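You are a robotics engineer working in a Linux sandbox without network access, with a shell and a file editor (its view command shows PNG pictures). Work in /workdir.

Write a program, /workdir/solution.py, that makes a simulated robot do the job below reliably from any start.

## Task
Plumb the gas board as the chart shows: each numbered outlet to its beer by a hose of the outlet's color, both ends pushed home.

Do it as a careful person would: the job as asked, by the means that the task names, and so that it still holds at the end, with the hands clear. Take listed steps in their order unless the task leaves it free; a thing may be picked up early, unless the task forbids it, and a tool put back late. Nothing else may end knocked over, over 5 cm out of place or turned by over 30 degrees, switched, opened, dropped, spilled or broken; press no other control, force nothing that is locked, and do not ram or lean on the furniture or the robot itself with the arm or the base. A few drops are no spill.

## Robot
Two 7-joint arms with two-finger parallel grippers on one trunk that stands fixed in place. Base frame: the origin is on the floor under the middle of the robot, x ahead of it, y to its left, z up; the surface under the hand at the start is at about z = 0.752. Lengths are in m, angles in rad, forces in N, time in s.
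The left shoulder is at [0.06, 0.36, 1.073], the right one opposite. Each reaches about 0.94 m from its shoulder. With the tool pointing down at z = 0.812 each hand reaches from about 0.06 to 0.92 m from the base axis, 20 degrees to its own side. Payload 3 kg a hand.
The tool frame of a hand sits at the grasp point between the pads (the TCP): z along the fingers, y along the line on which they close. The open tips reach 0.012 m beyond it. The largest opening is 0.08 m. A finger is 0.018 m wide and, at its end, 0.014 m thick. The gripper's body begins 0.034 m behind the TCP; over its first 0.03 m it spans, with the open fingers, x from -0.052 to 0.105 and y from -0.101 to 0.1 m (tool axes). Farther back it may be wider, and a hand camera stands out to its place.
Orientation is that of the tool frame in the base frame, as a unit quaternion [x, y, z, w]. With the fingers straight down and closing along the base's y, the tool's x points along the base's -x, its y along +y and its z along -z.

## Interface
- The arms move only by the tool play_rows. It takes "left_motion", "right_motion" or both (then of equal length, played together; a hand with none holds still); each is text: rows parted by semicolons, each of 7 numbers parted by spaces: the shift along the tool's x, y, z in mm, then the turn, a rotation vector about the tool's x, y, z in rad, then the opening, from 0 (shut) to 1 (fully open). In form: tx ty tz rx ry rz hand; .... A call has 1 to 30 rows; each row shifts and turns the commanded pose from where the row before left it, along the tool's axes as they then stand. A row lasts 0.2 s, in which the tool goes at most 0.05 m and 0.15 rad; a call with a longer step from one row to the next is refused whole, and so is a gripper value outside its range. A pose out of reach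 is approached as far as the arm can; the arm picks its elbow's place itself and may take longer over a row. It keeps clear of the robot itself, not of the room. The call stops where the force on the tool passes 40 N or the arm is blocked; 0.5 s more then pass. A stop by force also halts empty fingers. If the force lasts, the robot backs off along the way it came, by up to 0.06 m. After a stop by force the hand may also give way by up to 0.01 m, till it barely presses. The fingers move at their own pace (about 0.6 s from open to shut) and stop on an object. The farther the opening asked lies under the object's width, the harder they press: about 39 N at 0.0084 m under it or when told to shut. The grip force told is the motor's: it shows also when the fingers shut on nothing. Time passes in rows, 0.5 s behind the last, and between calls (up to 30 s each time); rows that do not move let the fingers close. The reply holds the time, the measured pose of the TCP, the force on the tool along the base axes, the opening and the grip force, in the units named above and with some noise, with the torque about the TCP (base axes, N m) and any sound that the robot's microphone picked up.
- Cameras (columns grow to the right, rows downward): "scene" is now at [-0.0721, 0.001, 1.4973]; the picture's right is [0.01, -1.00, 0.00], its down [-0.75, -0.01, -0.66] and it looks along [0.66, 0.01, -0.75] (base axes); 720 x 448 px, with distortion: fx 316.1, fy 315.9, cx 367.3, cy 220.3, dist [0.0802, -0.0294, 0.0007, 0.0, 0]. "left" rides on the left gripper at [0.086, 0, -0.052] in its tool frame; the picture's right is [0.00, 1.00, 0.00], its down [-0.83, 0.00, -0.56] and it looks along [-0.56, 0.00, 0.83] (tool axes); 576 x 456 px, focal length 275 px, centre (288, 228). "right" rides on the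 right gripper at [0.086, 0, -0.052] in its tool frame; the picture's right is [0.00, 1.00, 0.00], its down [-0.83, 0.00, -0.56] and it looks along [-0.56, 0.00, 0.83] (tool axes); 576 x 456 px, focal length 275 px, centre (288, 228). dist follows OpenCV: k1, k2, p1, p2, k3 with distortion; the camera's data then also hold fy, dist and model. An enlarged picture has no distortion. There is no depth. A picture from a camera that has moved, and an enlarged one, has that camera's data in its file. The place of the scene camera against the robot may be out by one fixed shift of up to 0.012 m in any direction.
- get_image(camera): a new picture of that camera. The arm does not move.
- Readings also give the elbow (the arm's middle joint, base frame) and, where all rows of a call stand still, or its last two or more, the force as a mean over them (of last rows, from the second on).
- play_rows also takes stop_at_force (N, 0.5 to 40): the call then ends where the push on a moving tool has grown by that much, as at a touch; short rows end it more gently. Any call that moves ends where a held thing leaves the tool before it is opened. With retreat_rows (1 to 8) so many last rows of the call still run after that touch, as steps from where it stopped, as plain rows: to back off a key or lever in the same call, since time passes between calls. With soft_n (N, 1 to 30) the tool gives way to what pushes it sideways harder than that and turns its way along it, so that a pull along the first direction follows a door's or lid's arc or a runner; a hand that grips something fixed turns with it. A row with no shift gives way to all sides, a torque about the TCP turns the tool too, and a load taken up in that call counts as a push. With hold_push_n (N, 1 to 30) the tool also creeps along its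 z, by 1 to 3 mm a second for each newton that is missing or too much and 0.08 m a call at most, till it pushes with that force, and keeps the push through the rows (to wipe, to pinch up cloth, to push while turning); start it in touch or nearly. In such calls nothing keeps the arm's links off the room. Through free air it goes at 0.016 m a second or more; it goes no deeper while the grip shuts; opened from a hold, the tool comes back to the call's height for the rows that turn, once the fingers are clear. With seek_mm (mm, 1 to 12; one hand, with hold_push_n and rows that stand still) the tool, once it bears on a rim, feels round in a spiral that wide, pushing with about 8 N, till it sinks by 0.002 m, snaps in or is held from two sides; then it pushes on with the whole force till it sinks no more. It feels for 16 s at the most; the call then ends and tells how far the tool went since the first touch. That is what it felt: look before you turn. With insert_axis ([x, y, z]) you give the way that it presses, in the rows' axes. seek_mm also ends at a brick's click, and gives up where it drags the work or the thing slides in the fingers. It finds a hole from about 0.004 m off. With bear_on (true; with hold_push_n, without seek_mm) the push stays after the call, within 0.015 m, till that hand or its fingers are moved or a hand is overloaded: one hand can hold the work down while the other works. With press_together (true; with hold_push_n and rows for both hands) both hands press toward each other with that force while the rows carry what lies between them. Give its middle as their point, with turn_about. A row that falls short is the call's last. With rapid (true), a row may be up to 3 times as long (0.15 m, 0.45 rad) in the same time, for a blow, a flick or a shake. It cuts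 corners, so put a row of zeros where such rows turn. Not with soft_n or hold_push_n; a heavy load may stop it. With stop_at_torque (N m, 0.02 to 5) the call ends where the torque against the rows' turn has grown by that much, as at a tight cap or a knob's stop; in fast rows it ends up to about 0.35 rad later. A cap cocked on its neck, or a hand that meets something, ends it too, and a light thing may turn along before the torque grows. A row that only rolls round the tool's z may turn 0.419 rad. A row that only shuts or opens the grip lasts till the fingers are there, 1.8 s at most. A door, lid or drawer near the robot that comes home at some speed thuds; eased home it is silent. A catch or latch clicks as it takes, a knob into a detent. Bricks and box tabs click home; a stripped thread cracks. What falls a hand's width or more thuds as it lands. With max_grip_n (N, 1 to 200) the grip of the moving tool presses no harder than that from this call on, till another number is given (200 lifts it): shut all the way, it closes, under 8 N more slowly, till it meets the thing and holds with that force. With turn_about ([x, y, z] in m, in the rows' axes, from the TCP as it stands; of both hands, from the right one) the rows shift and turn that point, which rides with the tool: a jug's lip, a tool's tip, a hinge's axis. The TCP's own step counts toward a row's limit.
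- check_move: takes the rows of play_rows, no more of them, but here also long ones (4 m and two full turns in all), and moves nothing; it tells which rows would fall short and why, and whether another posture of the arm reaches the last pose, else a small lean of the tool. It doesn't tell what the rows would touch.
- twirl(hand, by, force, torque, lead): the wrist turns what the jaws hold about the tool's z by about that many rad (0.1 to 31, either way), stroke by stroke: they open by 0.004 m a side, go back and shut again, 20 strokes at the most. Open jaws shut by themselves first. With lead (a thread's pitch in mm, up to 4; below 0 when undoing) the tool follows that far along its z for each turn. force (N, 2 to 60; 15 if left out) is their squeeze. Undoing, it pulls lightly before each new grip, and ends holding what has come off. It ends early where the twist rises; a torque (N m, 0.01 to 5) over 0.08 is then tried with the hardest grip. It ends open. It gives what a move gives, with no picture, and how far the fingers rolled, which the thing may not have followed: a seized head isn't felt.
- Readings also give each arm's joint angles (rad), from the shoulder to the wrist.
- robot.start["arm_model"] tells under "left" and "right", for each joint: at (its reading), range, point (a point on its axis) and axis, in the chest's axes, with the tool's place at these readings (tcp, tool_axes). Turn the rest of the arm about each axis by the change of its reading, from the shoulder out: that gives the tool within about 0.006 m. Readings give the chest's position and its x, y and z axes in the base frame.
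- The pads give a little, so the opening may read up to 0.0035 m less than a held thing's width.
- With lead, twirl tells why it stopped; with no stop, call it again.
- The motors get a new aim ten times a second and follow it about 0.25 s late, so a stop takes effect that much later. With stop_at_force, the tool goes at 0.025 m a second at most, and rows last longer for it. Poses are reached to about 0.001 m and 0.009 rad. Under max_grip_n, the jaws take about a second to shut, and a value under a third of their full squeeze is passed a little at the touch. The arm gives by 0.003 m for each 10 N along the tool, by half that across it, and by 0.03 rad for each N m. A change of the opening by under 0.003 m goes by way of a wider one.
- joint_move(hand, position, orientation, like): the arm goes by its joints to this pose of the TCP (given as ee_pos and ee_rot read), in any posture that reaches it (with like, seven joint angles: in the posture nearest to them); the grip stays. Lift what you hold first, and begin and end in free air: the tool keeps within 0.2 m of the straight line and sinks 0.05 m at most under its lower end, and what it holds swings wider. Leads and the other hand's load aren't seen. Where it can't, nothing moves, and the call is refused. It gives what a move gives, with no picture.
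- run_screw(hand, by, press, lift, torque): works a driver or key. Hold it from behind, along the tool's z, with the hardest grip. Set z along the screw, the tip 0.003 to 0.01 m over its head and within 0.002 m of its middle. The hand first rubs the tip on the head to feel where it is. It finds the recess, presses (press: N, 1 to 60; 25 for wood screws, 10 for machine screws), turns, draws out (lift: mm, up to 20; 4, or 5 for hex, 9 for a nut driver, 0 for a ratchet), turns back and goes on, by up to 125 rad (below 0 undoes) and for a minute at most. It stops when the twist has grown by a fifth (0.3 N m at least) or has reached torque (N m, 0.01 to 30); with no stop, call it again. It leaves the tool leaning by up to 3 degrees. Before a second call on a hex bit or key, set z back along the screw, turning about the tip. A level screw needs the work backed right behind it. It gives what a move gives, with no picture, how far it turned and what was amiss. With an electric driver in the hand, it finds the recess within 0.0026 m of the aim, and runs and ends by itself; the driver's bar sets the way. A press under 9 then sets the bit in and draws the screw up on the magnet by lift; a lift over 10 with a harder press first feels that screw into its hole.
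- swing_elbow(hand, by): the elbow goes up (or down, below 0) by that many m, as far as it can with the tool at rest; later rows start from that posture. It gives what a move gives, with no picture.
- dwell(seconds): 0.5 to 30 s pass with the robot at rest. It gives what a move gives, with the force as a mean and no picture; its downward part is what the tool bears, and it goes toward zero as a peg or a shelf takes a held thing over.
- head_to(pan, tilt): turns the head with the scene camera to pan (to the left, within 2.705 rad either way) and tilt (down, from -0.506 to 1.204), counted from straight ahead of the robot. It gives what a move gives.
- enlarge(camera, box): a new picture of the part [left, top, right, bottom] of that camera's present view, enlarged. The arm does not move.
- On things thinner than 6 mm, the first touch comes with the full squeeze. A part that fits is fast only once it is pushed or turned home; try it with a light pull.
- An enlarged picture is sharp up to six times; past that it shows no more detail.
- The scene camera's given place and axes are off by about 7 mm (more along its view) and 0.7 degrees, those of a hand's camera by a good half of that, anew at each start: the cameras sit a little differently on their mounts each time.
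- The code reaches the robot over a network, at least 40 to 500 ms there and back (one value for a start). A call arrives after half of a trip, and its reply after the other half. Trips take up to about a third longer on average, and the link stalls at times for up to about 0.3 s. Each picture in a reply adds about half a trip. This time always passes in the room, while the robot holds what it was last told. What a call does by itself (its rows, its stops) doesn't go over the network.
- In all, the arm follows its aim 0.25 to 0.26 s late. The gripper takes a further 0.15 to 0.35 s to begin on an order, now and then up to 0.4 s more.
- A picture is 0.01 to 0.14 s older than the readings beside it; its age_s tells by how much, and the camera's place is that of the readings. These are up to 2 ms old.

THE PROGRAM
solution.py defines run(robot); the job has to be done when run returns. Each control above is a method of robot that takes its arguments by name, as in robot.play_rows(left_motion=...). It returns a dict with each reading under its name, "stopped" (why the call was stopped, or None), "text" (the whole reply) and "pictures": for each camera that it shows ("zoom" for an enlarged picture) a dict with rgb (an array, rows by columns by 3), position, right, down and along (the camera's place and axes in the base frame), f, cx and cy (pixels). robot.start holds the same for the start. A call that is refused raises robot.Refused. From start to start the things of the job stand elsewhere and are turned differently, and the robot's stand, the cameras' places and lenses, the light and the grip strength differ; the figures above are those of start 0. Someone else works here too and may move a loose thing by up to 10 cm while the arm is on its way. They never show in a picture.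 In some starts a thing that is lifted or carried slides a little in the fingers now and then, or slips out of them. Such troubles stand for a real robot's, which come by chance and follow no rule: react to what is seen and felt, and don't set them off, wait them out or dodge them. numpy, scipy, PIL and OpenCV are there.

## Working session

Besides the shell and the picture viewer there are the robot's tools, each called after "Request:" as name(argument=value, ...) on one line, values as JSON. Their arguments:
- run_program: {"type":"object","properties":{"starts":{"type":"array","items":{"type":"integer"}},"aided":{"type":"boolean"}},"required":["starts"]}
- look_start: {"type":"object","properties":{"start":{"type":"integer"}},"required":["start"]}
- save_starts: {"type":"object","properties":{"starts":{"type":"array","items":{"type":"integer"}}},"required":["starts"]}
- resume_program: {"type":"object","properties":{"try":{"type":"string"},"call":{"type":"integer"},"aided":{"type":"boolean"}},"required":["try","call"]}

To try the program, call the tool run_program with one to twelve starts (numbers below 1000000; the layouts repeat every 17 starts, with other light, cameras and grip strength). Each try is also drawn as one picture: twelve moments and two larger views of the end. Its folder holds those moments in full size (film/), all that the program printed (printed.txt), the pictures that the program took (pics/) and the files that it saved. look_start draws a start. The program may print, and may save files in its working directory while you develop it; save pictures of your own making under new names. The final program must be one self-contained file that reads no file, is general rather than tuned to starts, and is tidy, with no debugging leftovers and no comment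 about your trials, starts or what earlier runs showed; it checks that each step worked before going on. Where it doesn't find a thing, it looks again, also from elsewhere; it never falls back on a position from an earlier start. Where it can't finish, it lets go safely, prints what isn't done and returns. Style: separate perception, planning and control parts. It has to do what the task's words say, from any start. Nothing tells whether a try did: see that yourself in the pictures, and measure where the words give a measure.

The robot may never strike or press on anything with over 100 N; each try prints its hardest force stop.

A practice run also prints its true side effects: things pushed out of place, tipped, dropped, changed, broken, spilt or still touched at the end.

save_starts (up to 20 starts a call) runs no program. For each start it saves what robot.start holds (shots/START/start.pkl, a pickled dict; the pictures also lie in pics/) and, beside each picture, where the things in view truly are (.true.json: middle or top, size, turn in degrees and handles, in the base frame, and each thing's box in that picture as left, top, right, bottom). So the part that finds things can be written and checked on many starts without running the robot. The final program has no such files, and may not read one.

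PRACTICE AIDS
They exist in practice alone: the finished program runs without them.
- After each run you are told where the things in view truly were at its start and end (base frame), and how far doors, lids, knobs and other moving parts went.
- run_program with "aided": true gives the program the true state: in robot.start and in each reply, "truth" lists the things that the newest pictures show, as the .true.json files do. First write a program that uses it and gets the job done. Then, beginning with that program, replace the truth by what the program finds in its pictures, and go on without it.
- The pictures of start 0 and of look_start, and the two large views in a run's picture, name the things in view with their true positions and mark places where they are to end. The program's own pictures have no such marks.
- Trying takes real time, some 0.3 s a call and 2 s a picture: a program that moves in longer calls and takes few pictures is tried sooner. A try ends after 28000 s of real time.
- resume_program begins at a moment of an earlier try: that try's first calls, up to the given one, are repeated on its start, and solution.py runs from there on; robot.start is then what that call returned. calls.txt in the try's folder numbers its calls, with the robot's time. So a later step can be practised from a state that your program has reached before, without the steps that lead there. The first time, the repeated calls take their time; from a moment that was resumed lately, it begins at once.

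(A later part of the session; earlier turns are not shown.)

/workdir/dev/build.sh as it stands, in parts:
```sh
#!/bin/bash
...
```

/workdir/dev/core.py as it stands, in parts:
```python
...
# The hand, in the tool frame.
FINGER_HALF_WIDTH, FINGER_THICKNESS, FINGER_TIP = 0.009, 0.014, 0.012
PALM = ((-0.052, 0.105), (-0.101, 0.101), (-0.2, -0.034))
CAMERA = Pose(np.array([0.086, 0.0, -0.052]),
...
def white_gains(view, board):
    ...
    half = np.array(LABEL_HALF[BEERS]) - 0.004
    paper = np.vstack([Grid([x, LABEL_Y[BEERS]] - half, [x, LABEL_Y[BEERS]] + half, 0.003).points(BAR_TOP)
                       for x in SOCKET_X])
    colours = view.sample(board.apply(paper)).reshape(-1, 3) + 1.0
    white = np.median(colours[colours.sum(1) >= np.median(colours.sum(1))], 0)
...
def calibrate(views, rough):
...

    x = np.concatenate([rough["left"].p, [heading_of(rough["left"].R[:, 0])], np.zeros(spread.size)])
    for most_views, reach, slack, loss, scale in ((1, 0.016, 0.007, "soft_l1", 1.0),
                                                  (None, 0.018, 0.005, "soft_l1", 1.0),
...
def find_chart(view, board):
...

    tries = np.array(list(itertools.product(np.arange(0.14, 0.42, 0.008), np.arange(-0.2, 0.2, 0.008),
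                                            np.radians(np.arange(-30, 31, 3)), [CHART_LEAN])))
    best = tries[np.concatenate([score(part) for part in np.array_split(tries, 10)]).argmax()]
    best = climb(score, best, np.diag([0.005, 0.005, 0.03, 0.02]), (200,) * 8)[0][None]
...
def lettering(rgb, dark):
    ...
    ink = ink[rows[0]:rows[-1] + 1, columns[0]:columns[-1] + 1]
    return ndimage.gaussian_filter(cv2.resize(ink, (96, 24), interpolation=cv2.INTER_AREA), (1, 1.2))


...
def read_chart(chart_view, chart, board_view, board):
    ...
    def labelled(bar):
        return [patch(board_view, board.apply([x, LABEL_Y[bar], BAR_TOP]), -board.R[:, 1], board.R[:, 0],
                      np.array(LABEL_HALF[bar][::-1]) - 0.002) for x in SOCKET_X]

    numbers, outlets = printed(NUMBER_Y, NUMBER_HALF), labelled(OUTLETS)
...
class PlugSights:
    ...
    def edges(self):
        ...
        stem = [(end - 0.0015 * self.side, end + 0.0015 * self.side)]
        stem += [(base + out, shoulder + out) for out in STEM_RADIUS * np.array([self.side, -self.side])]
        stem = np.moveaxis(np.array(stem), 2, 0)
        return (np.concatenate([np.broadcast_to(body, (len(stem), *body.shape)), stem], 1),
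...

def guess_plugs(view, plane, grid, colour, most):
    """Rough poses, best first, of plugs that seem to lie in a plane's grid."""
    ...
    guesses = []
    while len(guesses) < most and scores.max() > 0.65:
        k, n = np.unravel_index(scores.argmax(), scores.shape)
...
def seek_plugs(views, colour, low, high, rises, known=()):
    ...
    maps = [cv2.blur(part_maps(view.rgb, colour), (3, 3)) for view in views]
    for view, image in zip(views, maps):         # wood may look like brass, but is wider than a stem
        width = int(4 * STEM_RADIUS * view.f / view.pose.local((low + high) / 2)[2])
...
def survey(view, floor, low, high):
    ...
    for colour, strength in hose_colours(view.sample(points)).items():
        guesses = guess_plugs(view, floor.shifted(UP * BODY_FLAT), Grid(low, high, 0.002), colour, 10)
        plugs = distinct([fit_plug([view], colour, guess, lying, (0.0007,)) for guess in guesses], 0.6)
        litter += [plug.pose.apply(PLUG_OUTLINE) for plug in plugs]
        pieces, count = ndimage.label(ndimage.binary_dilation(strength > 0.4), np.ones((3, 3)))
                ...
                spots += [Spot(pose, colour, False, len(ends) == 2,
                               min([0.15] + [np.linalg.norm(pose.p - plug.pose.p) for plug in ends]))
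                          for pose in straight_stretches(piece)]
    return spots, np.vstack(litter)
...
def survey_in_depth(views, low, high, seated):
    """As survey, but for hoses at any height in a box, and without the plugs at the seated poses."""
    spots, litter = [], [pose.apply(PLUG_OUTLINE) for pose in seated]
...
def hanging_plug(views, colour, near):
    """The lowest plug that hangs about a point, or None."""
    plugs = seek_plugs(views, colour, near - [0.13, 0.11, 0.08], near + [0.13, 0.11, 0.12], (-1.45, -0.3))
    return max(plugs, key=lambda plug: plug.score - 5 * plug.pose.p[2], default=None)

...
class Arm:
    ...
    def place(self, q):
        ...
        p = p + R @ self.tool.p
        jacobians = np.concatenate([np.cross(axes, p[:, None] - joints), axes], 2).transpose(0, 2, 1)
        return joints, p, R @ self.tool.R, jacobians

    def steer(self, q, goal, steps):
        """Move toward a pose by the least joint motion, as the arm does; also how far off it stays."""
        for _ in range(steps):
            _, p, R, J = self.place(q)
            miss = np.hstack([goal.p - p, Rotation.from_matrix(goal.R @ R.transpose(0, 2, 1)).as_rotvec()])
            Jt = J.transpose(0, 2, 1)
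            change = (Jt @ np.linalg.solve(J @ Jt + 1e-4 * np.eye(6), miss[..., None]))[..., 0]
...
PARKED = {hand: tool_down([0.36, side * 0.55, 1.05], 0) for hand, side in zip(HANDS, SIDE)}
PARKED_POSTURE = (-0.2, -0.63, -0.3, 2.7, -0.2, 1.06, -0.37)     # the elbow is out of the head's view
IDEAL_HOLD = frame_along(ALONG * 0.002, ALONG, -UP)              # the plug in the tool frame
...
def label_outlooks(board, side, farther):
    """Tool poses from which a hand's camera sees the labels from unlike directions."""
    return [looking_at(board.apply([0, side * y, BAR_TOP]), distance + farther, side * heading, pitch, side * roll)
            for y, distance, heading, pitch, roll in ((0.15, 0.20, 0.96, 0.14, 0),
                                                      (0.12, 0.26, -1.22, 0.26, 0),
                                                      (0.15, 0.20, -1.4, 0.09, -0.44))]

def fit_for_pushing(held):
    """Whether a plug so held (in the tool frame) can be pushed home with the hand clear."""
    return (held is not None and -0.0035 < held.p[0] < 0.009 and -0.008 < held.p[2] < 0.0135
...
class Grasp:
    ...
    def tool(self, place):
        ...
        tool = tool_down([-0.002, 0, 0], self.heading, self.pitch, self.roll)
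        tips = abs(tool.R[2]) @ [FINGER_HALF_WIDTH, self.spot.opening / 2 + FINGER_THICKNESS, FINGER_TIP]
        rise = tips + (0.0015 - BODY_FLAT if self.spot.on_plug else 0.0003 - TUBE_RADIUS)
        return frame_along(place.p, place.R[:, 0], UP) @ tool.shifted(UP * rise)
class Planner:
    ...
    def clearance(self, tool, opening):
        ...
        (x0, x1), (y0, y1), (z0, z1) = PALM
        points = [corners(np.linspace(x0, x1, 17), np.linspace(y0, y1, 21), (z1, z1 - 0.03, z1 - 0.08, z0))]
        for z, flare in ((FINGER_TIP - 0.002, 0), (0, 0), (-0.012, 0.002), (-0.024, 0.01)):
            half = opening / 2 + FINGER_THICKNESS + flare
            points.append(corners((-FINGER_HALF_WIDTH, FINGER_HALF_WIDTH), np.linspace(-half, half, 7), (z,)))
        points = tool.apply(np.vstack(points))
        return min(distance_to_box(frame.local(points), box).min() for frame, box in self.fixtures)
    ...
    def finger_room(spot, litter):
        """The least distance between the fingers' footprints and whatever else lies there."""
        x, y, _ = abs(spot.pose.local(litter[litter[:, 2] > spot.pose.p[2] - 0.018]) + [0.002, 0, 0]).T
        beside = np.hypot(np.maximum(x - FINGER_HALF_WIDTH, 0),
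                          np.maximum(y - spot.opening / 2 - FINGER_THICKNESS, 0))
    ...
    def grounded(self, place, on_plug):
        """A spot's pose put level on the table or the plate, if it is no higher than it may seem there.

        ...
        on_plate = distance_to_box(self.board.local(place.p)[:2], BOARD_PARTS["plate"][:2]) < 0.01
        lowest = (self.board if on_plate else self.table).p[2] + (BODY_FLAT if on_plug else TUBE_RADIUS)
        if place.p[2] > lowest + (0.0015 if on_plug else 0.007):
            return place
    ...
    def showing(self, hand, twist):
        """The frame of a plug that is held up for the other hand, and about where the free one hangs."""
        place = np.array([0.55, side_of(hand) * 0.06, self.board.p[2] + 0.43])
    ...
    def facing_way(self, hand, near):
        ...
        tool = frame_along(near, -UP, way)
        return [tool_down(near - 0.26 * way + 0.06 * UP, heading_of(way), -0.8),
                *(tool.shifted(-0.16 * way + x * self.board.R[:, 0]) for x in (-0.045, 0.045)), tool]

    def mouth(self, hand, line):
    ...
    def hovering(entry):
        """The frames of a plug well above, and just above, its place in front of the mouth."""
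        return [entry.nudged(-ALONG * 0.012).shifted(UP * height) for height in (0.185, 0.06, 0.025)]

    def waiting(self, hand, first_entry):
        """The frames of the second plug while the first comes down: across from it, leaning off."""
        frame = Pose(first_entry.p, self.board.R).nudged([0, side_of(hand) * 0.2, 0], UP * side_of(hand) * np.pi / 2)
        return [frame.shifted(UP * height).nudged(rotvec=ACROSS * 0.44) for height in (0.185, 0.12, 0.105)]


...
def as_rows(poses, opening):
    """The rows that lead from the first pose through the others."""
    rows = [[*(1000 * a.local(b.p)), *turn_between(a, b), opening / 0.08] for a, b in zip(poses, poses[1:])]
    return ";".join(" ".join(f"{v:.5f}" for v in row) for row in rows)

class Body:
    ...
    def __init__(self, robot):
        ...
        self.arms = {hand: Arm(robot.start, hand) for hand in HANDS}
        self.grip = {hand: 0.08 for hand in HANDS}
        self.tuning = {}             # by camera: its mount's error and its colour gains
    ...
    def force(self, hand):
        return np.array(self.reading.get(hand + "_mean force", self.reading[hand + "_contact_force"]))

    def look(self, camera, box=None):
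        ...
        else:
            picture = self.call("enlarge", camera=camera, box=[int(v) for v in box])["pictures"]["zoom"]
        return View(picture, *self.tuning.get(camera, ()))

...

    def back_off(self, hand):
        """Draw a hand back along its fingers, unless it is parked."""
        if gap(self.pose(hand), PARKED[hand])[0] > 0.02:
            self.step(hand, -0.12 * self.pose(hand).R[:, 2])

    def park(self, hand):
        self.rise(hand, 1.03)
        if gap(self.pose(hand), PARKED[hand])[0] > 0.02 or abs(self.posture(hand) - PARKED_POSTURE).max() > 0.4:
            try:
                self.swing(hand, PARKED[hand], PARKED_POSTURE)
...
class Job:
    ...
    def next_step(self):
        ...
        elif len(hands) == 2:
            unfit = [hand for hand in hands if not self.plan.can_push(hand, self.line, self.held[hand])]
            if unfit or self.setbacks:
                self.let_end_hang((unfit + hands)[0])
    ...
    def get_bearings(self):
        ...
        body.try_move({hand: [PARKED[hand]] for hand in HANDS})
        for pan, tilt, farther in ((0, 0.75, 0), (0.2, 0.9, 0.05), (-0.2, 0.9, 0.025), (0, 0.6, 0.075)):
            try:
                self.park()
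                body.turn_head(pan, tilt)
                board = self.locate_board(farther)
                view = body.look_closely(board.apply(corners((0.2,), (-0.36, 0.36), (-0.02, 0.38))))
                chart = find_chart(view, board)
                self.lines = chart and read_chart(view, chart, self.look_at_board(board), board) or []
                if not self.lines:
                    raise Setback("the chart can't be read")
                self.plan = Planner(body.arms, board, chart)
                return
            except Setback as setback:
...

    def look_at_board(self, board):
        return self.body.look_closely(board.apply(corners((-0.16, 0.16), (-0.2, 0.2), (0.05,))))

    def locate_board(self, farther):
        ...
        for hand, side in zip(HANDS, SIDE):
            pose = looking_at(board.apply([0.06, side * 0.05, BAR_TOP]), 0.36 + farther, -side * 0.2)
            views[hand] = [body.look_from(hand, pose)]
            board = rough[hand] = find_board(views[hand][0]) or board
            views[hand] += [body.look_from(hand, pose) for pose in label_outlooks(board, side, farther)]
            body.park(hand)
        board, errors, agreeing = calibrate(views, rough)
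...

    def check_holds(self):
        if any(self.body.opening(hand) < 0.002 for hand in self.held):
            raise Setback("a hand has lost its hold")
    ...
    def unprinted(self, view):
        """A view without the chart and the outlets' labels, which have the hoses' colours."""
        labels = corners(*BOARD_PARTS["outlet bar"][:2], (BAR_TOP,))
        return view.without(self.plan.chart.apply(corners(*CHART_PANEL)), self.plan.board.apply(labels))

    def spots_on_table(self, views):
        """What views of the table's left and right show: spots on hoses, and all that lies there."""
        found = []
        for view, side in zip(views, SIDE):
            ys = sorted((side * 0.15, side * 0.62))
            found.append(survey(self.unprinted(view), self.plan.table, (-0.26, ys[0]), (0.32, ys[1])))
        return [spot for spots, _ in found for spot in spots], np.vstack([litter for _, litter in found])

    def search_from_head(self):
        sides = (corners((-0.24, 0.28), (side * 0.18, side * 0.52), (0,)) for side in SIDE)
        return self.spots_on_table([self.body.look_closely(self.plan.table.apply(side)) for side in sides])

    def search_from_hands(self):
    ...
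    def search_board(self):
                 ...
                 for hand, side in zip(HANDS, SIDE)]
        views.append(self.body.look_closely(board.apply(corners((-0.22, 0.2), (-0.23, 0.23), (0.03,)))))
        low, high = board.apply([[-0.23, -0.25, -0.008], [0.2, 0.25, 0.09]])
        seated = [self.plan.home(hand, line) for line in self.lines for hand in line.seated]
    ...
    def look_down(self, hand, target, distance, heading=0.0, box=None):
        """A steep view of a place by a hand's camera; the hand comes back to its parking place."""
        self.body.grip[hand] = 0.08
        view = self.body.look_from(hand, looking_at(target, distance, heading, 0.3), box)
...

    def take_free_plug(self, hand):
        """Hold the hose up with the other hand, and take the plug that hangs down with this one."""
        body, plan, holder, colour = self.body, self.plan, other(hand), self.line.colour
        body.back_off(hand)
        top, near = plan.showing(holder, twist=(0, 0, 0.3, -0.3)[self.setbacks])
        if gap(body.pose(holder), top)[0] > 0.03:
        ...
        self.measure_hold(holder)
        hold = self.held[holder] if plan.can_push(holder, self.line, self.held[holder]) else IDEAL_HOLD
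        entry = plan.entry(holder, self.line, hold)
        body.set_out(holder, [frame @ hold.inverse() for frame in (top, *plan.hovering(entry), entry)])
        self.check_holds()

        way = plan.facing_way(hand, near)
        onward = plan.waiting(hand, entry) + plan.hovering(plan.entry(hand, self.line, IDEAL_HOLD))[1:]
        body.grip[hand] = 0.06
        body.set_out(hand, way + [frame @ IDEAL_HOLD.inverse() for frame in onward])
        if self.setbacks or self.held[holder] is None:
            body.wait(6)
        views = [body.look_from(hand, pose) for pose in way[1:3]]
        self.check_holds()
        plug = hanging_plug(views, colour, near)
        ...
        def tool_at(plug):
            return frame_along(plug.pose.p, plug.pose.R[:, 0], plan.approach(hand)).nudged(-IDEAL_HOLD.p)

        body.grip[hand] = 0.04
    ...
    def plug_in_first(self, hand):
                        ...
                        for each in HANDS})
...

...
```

```bash
cd /workdir; cat > tmp/tidy.py <<'E'
import glob
files={p:open(p).read() for p in glob.glob('/workdir/dev/p[0-9]_*.py')}
def sub(old,new):
    hit=[p for p,s in files.items() if old in s]
    assert len(hit)==1 and files[hit[0]].count(old)==1,(old,hit)
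    files[hit[0]]=files[hit[0]].replace(old,new)
sub('''    paper = np.vstack([Grid([x, LABEL_Y[BEERS]] - half, [x, LABEL_Y[BEERS]] + half, 0.003).points(BAR_TOP)
                       for x in SOCKET_X])
''','''    label = Grid(-half, half, 0.003).points(BAR_TOP)
    paper = np.vstack([label + [x, LABEL_Y[BEERS], 0] for x in SOCKET_X])
''')
sub('''    x = np.concatenate([rough["left"].p, [heading_of(rough["left"].R[:, 0])], np.zeros(spread.size)])
''','''    first = rough["left"]
    x = np.concatenate([first.p, [heading_of(first.R[:, 0])], np.zeros(spread.size)])
''')
sub('''    tries = np.array(list(itertools.product(np.arange(0.14, 0.42, 0.008), np.arange(-0.2, 0.2, 0.008),
                                            np.radians(np.arange(-30, 31, 3)), [CHART_LEAN])))
''','''    tries = corners(np.arange(0.14, 0.42, 0.008), np.arange(-0.2, 0.2, 0.008),
                    np.radians(np.arange(-30, 31, 3)), [CHART_LEAN])
''')
sub('''    return ndimage.gaussian_filter(cv2.resize(ink, (96, 24), interpolation=cv2.INTER_AREA), (1, 1.2))
''','''    ink = cv2.resize(ink, (96, 24), interpolation=cv2.INTER_AREA)
    return ndimage.gaussian_filter(ink, (1, 1.2))
''')
sub('''        return [patch(board_view, board.apply([x, LABEL_Y[bar], BAR_TOP]), -board.R[:, 1], board.R[:, 0],
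                      np.array(LABEL_HALF[bar][::-1]) - 0.002) for x in SOCKET_X]
''','''        return [patch(board_view, board.apply([x, LABEL_Y[bar], BAR_TOP]), -board.R[:, 1],
                      board.R[:, 0], np.array(LABEL_HALF[bar][::-1]) - 0.002) for x in SOCKET_X]
''')
sub('''        stem += [(base + out, shoulder + out) for out in STEM_RADIUS * np.array([self.side, -self.side])]
''','''        stem += [(base + out * self.side, shoulder + out * self.side)
                 for out in (STEM_RADIUS, -STEM_RADIUS)]
''')
sub('''maps):         # wood may look like brass, but is wider than a stem''','''maps):     # wood may look like brass, but is wider than a stem''')
sub('''        guesses = guess_plugs(view, floor.shifted(UP * BODY_FLAT), Grid(low, high, 0.002), colour, 10)
        plugs = distinct([fit_plug([view], colour, guess, lying, (0.0007,)) for guess in guesses], 0.6)
''','''        guesses = guess_plugs(view, floor.shifted(UP * BODY_FLAT), Grid(low, high, 0.002), colour)
        plugs = [fit_plug([view], colour, guess, lying, (0.0007,)) for guess in guesses]
        plugs = distinct(plugs, 0.6)
''')
sub('def guess_plugs(view, plane, grid, colour, most):','def guess_plugs(view, plane, grid, colour):')
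sub('while len(guesses) < most and','while len(guesses) < 10 and')
sub('''                               min([0.15] + [np.linalg.norm(pose.p - plug.pose.p) for plug in ends]))
''','''                               min([0.15] + [gap(pose, plug.pose)[0] for plug in ends]))
''')
sub('"""As survey, but for hoses at any height in a box, and without the plugs at the seated poses."""','"""As survey, but for hoses at any height in a box, less the plugs at the seated poses."""')
sub('''    plugs = seek_plugs(views, colour, near - [0.13, 0.11, 0.08], near + [0.13, 0.11, 0.12], (-1.45, -0.3))
''','''    low, high = near - [0.13, 0.11, 0.08], near + [0.13, 0.11, 0.12]
    plugs = seek_plugs(views, colour, low, high, (-1.45, -0.3))
''')
sub('''        jacobians = np.concatenate([np.cross(axes, p[:, None] - joints), axes], 2).transpose(0, 2, 1)
        return joints, p, R @ self.tool.R, jacobians
''','''        twists = np.concatenate([np.cross(axes, p[:, None] - joints), axes], 2)
        return joints, p, R @ self.tool.R, twists.transpose(0, 2, 1)
''')
sub('"""Move toward a pose by the least joint motion, as the arm does; also how far off it stays."""','"""Go toward a pose by the least joint motion, as the arm does; also the miss that stays."""')
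sub('"""Go toward a pose by the least joint motion, as the arm does; also the miss that stays."""','"""Go toward a pose by the least joint motion, as the arm does; also the miss left."""')
sub('''            miss = np.hstack([goal.p - p, Rotation.from_matrix(goal.R @ R.transpose(0, 2, 1)).as_rotvec()])
''','''            turns = Rotation.from_matrix(goal.R @ R.transpose(0, 2, 1)).as_rotvec()
            miss = np.hstack([goal.p - p, turns])
''')
sub('''-0.37)     # the elbow is out of the head's view''','''-0.37)     # keeps the head's view free''')
sub('''    return [looking_at(board.apply([0, side * y, BAR_TOP]), distance + farther, side * heading, pitch, side * roll)
''','''    return [looking_at(board.apply([0, side * y, BAR_TOP]), distance + farther,
                       side * heading, pitch, side * roll)
''')
sub('''        tips = abs(tool.R[2]) @ [FINGER_HALF_WIDTH, self.spot.opening / 2 + FINGER_THICKNESS, FINGER_TIP]
''','''        outer = self.spot.opening / 2 + FINGER_THICKNESS
        tips = abs(tool.R[2]) @ [FINGER_HALF_WIDTH, outer, FINGER_TIP]
''')
sub('''        points = [corners(np.linspace(x0, x1, 17), np.linspace(y0, y1, 21), (z1, z1 - 0.03, z1 - 0.08, z0))]
''','''        layers = (z1, z1 - 0.03, z1 - 0.08, z0)
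        points = [corners(np.linspace(x0, x1, 17), np.linspace(y0, y1, 21), layers)]
''')
sub('''            half = opening / 2 + FINGER_THICKNESS + flare
            points.append(corners((-FINGER_HALF_WIDTH, FINGER_HALF_WIDTH), np.linspace(-half, half, 7), (z,)))
''','''            across = np.linspace(-1, 1, 7) * (opening / 2 + FINGER_THICKNESS + flare)
            points.append(corners((-FINGER_HALF_WIDTH, FINGER_HALF_WIDTH), across, (z,)))
''')
sub('''        x, y, _ = abs(spot.pose.local(litter[litter[:, 2] > spot.pose.p[2] - 0.018]) + [0.002, 0, 0]).T
''','''        in_reach = litter[litter[:, 2] > spot.pose.p[2] - 0.018]
        x, y, _ = abs(spot.pose.local(in_reach) + [0.002, 0, 0]).T
''')
sub('''"""A spot's pose put level on the table or the plate, if it is no higher than it may seem there.''','''"""A spot's pose put level on the table or the plate, unless it is clearly above them.''')
sub('''        lowest = (self.board if on_plate else self.table).p[2] + (BODY_FLAT if on_plug else TUBE_RADIUS)
''','''        floor = self.board if on_plate else self.table
        lowest = floor.p[2] + (BODY_FLAT if on_plug else TUBE_RADIUS)
''')
sub('"""The frame of a plug that is held up for the other hand, and about where the free one hangs."""','"""The frame of a plug held up for the other hand, and about where the free one hangs."""')
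sub('''        return [tool_down(near - 0.26 * way + 0.06 * UP, heading_of(way), -0.8),
                *(tool.shifted(-0.16 * way + x * self.board.R[:, 0]) for x in (-0.045, 0.045)), tool]
''','''        looks = [tool.shifted(-0.16 * way + x * self.board.R[:, 0]) for x in (-0.045, 0.045)]
        return [tool_down(near - 0.26 * way + 0.06 * UP, heading_of(way), -0.8), *looks, tool]
''')
sub('''        return [entry.nudged(-ALONG * 0.012).shifted(UP * height) for height in (0.185, 0.06, 0.025)]
''','''        front = entry.nudged(-ALONG * 0.012)
        return [front.shifted(UP * height) for height in (0.185, 0.06, 0.025)]
''')
sub('''        frame = Pose(first_entry.p, self.board.R).nudged([0, side_of(hand) * 0.2, 0], UP * side_of(hand) * np.pi / 2)
        return [frame.shifted(UP * height).nudged(rotvec=ACROSS * 0.44) for height in (0.185, 0.12, 0.105)]
''','''        side = side_of(hand)
        frame = Pose(first_entry.p, self.board.R).nudged(ACROSS * side * 0.2, UP * side * np.pi / 2)
        leaning = frame.nudged(rotvec=ACROSS * 0.44)
        return [leaning.shifted(UP * height) for height in (0.185, 0.12, 0.105)]
''')
sub('''    rows = [[*(1000 * a.local(b.p)), *turn_between(a, b), opening / 0.08] for a, b in zip(poses, poses[1:])]
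''','''    rows = [[*(1000 * a.local(b.p)), *turn_between(a, b), opening / WIDEST]
            for a, b in zip(poses, poses[1:])]
''')
sub('self.grip = {hand: 0.08 for hand in HANDS}','self.grip = dict.fromkeys(HANDS, WIDEST)')
sub('self.body.grip[hand] = 0.08','self.body.grip[hand] = WIDEST')
sub('''FINGER_HALF_WIDTH, FINGER_THICKNESS, FINGER_TIP = 0.009, 0.014, 0.012
''','''WIDEST = 0.08                        # opening
FINGER_HALF_WIDTH, FINGER_THICKNESS, FINGER_TIP = 0.009, 0.014, 0.012
''')
sub('''        return np.array(self.reading.get(hand + "_mean force", self.reading[hand + "_contact_force"]))
''','''        momentary = self.reading[hand + "_contact_force"]
        return np.array(self.reading.get(hand + "_mean force", momentary))
''')
sub('''            picture = self.call("enlarge", camera=camera, box=[int(v) for v in box])["pictures"]["zoom"]
''','''            box = [int(v) for v in box]
            picture = self.call("enlarge", camera=camera, box=box)["pictures"]["zoom"]
''')
sub('''        if gap(self.pose(hand), PARKED[hand])[0] > 0.02 or abs(self.posture(hand) - PARKED_POSTURE).max() > 0.4:
''','''        if not self.parked(hand) or abs(self.posture(hand) - PARKED_POSTURE).max() > 0.4:
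''')
sub('''        if gap(self.pose(hand), PARKED[hand])[0] > 0.02:
''','''        if not self.parked(hand):
''')
sub('''    def back_off(self, hand):
''','''    def parked(self, hand):
        return gap(self.pose(hand), PARKED[hand])[0] < 0.02

    def back_off(self, hand):
''')
sub('''            unfit = [hand for hand in hands if not self.plan.can_push(hand, self.line, self.held[hand])]
''','''            unfit = [hand for hand in hands if not self.can_push(hand)]
''')
sub('''        hold = self.held[holder] if plan.can_push(holder, self.line, self.held[holder]) else IDEAL_HOLD
''','''        hold = self.held[holder] if self.can_push(holder) else IDEAL_HOLD
''')
sub('''    def check_holds(self):
''','''    def can_push(self, hand):
        return self.plan.can_push(hand, self.line, self.held[hand])

    def check_holds(self):
''')
sub('''        for pan, tilt, farther in ((0, 0.75, 0), (0.2, 0.9, 0.05), (-0.2, 0.9, 0.025), (0, 0.6, 0.075)):
''','''        for pan, tilt, farther in ((0, 0.75, 0), (0.2, 0.9, 0.05), (-0.2, 0.9, 0.025),
                                   (0, 0.6, 0.075)):
''')
sub('''                view = body.look_closely(board.apply(corners((0.2,), (-0.36, 0.36), (-0.02, 0.38))))
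                chart = find_chart(view, board)
                self.lines = chart and read_chart(view, chart, self.look_at_board(board), board) or []
                if not self.lines:
                    raise Setback("the chart can't be read")
                self.plan = Planner(body.arms, board, chart)
''','''                chart, self.lines = self.study_chart(board)
                self.plan = Planner(body.arms, board, chart)
''')
sub('''    def look_at_board(self, board):
''','''    def study_chart(self, board):
        """The chart's frame and its lines."""
        view = self.body.look_closely(board.apply(corners((0.2,), (-0.36, 0.36), (-0.02, 0.38))))
        chart = find_chart(view, board)
        lines = chart and read_chart(view, chart, self.look_at_board(board), board)
        if not lines:
            raise Setback("the chart can't be read")
        return chart, lines

    def look_at_board(self, board):
''')
sub('''            pose = looking_at(board.apply([0.06, side * 0.05, BAR_TOP]), 0.36 + farther, -side * 0.2)
            views[hand] = [body.look_from(hand, pose)]
''','''            middle = board.apply([0.06, side * 0.05, BAR_TOP])
            views[hand] = [body.look_from(hand, looking_at(middle, 0.36 + farther, -side * 0.2))]
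''')
sub('''            views[hand] += [body.look_from(hand, pose) for pose in label_outlooks(board, side, farther)]
''','''            for pose in label_outlooks(board, side, farther):
                views[hand].append(body.look_from(hand, pose))
''')
sub('''        labels = corners(*BOARD_PARTS["outlet bar"][:2], (BAR_TOP,))
        return view.without(self.plan.chart.apply(corners(*CHART_PANEL)), self.plan.board.apply(labels))
''','''        labels = self.plan.board.apply(corners(*BOARD_PARTS["outlet bar"][:2], (BAR_TOP,)))
        return view.without(labels, self.plan.chart.apply(corners(*CHART_PANEL)))
''')
sub('''        """What views of the table's left and right show: spots on hoses, and all that lies there."""
        found = []
''','''        """What views of the table's left and right show: spots on hoses, and litter."""
        found = []
''')
sub('''            ys = sorted((side * 0.15, side * 0.62))
            found.append(survey(self.unprinted(view), self.plan.table, (-0.26, ys[0]), (0.32, ys[1])))
        return [spot for spots, _ in found for spot in spots], np.vstack([litter for _, litter in found])
''','''            y0, y1 = sorted((side * 0.15, side * 0.62))
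            found.append(survey(self.unprinted(view), self.plan.table, (-0.26, y0), (0.32, y1)))
        spots, litter = zip(*found)
        return sum(spots, []), np.vstack(litter)
''')
sub('''        sides = (corners((-0.24, 0.28), (side * 0.18, side * 0.52), (0,)) for side in SIDE)
        return self.spots_on_table([self.body.look_closely(self.plan.table.apply(side)) for side in sides])
''','''        sides = [self.plan.table.apply(corners((-0.24, 0.28), (side * 0.18, side * 0.52), (0,)))
                 for side in SIDE]
        return self.spots_on_table([self.body.look_closely(side) for side in sides])
''')
sub('''        views.append(self.body.look_closely(board.apply(corners((-0.22, 0.2), (-0.23, 0.23), (0.03,)))))
''','''        surroundings = board.apply(corners((-0.22, 0.2), (-0.23, 0.23), (0.03,)))
        views.append(self.body.look_closely(surroundings))
''')
sub('''        body.set_out(holder, [frame @ hold.inverse() for frame in (top, *plan.hovering(entry), entry)])
''','''        body.set_out(holder, carrying([top, *plan.hovering(entry), entry], hold))
''')
sub('''        onward = plan.waiting(hand, entry) + plan.hovering(plan.entry(hand, self.line, IDEAL_HOLD))[1:]
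        body.grip[hand] = 0.06
        body.set_out(hand, way + [frame @ IDEAL_HOLD.inverse() for frame in onward])
''','''        own_entry = plan.entry(hand, self.line, IDEAL_HOLD)
        onward = plan.waiting(hand, entry) + plan.hovering(own_entry)[1:]
        body.grip[hand] = 0.06
        body.set_out(hand, way + carrying(onward, IDEAL_HOLD))
''')
sub('''        self.body.move({each: [frame @ self.held[each].inverse() for frame in frames[each]]
                        for each in HANDS})
''','''        self.body.move({each: carrying(frames[each], self.held[each]) for each in HANDS})
''')
sub('''        frames = self.plan.hovering(entry)[1:]
        self.body.move({hand: [frame @ self.held[hand].inverse() for frame in frames]})
''','''        self.body.move({hand: carrying(self.plan.hovering(entry)[1:], self.held[hand])})
''')
sub('''def fit_for_pushing(held):
''','''def carrying(frames, held):
    """The tool poses that bring a plug so held (in the tool frame) to these frames."""
    return [frame @ held.inverse() for frame in frames]


def fit_for_pushing(held):
''')
sub('''            return frame_along(plug.pose.p, plug.pose.R[:, 0], plan.approach(hand)).nudged(-IDEAL_HOLD.p)
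''','''            frame = frame_along(plug.pose.p, plug.pose.R[:, 0], plan.approach(hand))
            return frame.nudged(-IDEAL_HOLD.p)
''')
# split the handover in two
sub('''    def take_free_plug(self, hand):
        """Hold the hose up with the other hand, and take the plug that hangs down with this one."""
        body, plan, holder, colour = self.body, self.plan, other(hand), self.line.colour
        body.back_off(hand)
''','''    def hold_up_for(self, hand):
        """Hold the hose up with the other hand, and bring this one round. Returns about where the
        free plug hangs, and two poses from which to look at it."""
        body, plan, holder = self.body, self.plan, other(hand)
        body.back_off(hand)
''')
sub('''            body.wait(6)
        views = [body.look_from(hand, pose) for pose in way[1:3]]
''','''            body.wait(6)             # till the hose swings no more
        return near, way[1:3]

    def take_free_plug(self, hand):
        """Take the plug that hangs down from the other hand."""
        body, plan, holder, colour = self.body, self.plan, other(hand), self.line.colour
        near, outlooks = self.hold_up_for(hand)
        views = [body.look_from(hand, pose) for pose in outlooks]
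''')
for p,s in files.items(): open(p,'w').write(s)
E
python3 tmp/tidy.py && bash dev/build.sh; awk 'length>100 {print FILENAME":"FNR": "$0}' dev/p[0-9]_*.py
cat > tmp/lint.py <<'E'
import ast,builtins,symtable,collections,re
src=open('/workdir/dev/core.py').read(); t=ast.parse(src)
names=collections.Counter(n.id for n in ast.walk(t) if isinstance(n,ast.Name) and isinstance(n.ctx,ast.Load)); attrs=collections.Counter(n.attr for n in ast.walk(t) if isinstance(n,ast.Attribute) and isinstance(n.ctx,ast.Load))
top=symtable.symtable(src,'x','exec'); G={s.get_name() for s in top.get_symbols() if s.is_assigned() or s.is_imported() or s.is_namespace()}
print('unused globals',[g for g in G if not names[g]])
print('unused methods',[f.name for c in t.body if isinstance(c,ast.ClassDef) for f in c.body if isinstance(f,ast.FunctionDef) and not attrs[f.name] and not f.name.startswith('__')])
print('unused attrs',{n.attr for n in ast.walk(t) if isinstance(n,ast.Attribute) and isinstance(n.ctx,ast.Store) and not attrs[n.attr]})
def walk(s):
    for y in s.get_symbols():
        if y.is_global() and y.is_referenced() and y.get_name() not in G and not hasattr(builtins,y.get_name()): print('undefined',s.get_name(),y.get_name())
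    for c in s.get_children(): walk(c)
walk(top)
for f in ast.walk(t):
    if isinstance(f,ast.FunctionDef):
        L={n.id for n in ast.walk(f) if isinstance(n,ast.Name) and isinstance(n.ctx,ast.Load)}
        S={n.id for n in ast.walk(f) if isinstance(n,ast.Name) and isinstance(n.ctx,ast.Store)}|{a.arg for a in f.args.args}
        if S-L-{'_','self'}: print('unused local',f.name,S-L-{'_','self'})
E
python3 tmp/lint.py; wc -l dev/core.py
```

```text
unused globals ['run']
unused methods []
unused attrs set()
1785 dev/core.py
```

```bash
cd /workdir; ls; ls dev; wc -l solution.py; bash dev/build.sh; python3 tmp/lint.py; wc -l solution.py
```

```text
dev
dev_c4
dev_c5
pics
runs
shots
solution.py
start0
tmp
__pycache__
aid.py
build.sh
core.py
dig.sh
geo.py
kin.py
lg.sh
lib0.py
mont.py
p0_head.py
p1_dims.py
p2_view.py
p3_chart.py
p4_plug.py
p4_q_hose.py
p5_arm.py
p6_plan.py
p7_ctl.py
p8_job.py
pushes.py
rec.py
rec_drop.py
show.py
t_ba.py
t_board.py
t_prof.py
1853 solution.py
unused globals ['run']
unused methods []
unused attrs set()
1853 solution.py
```

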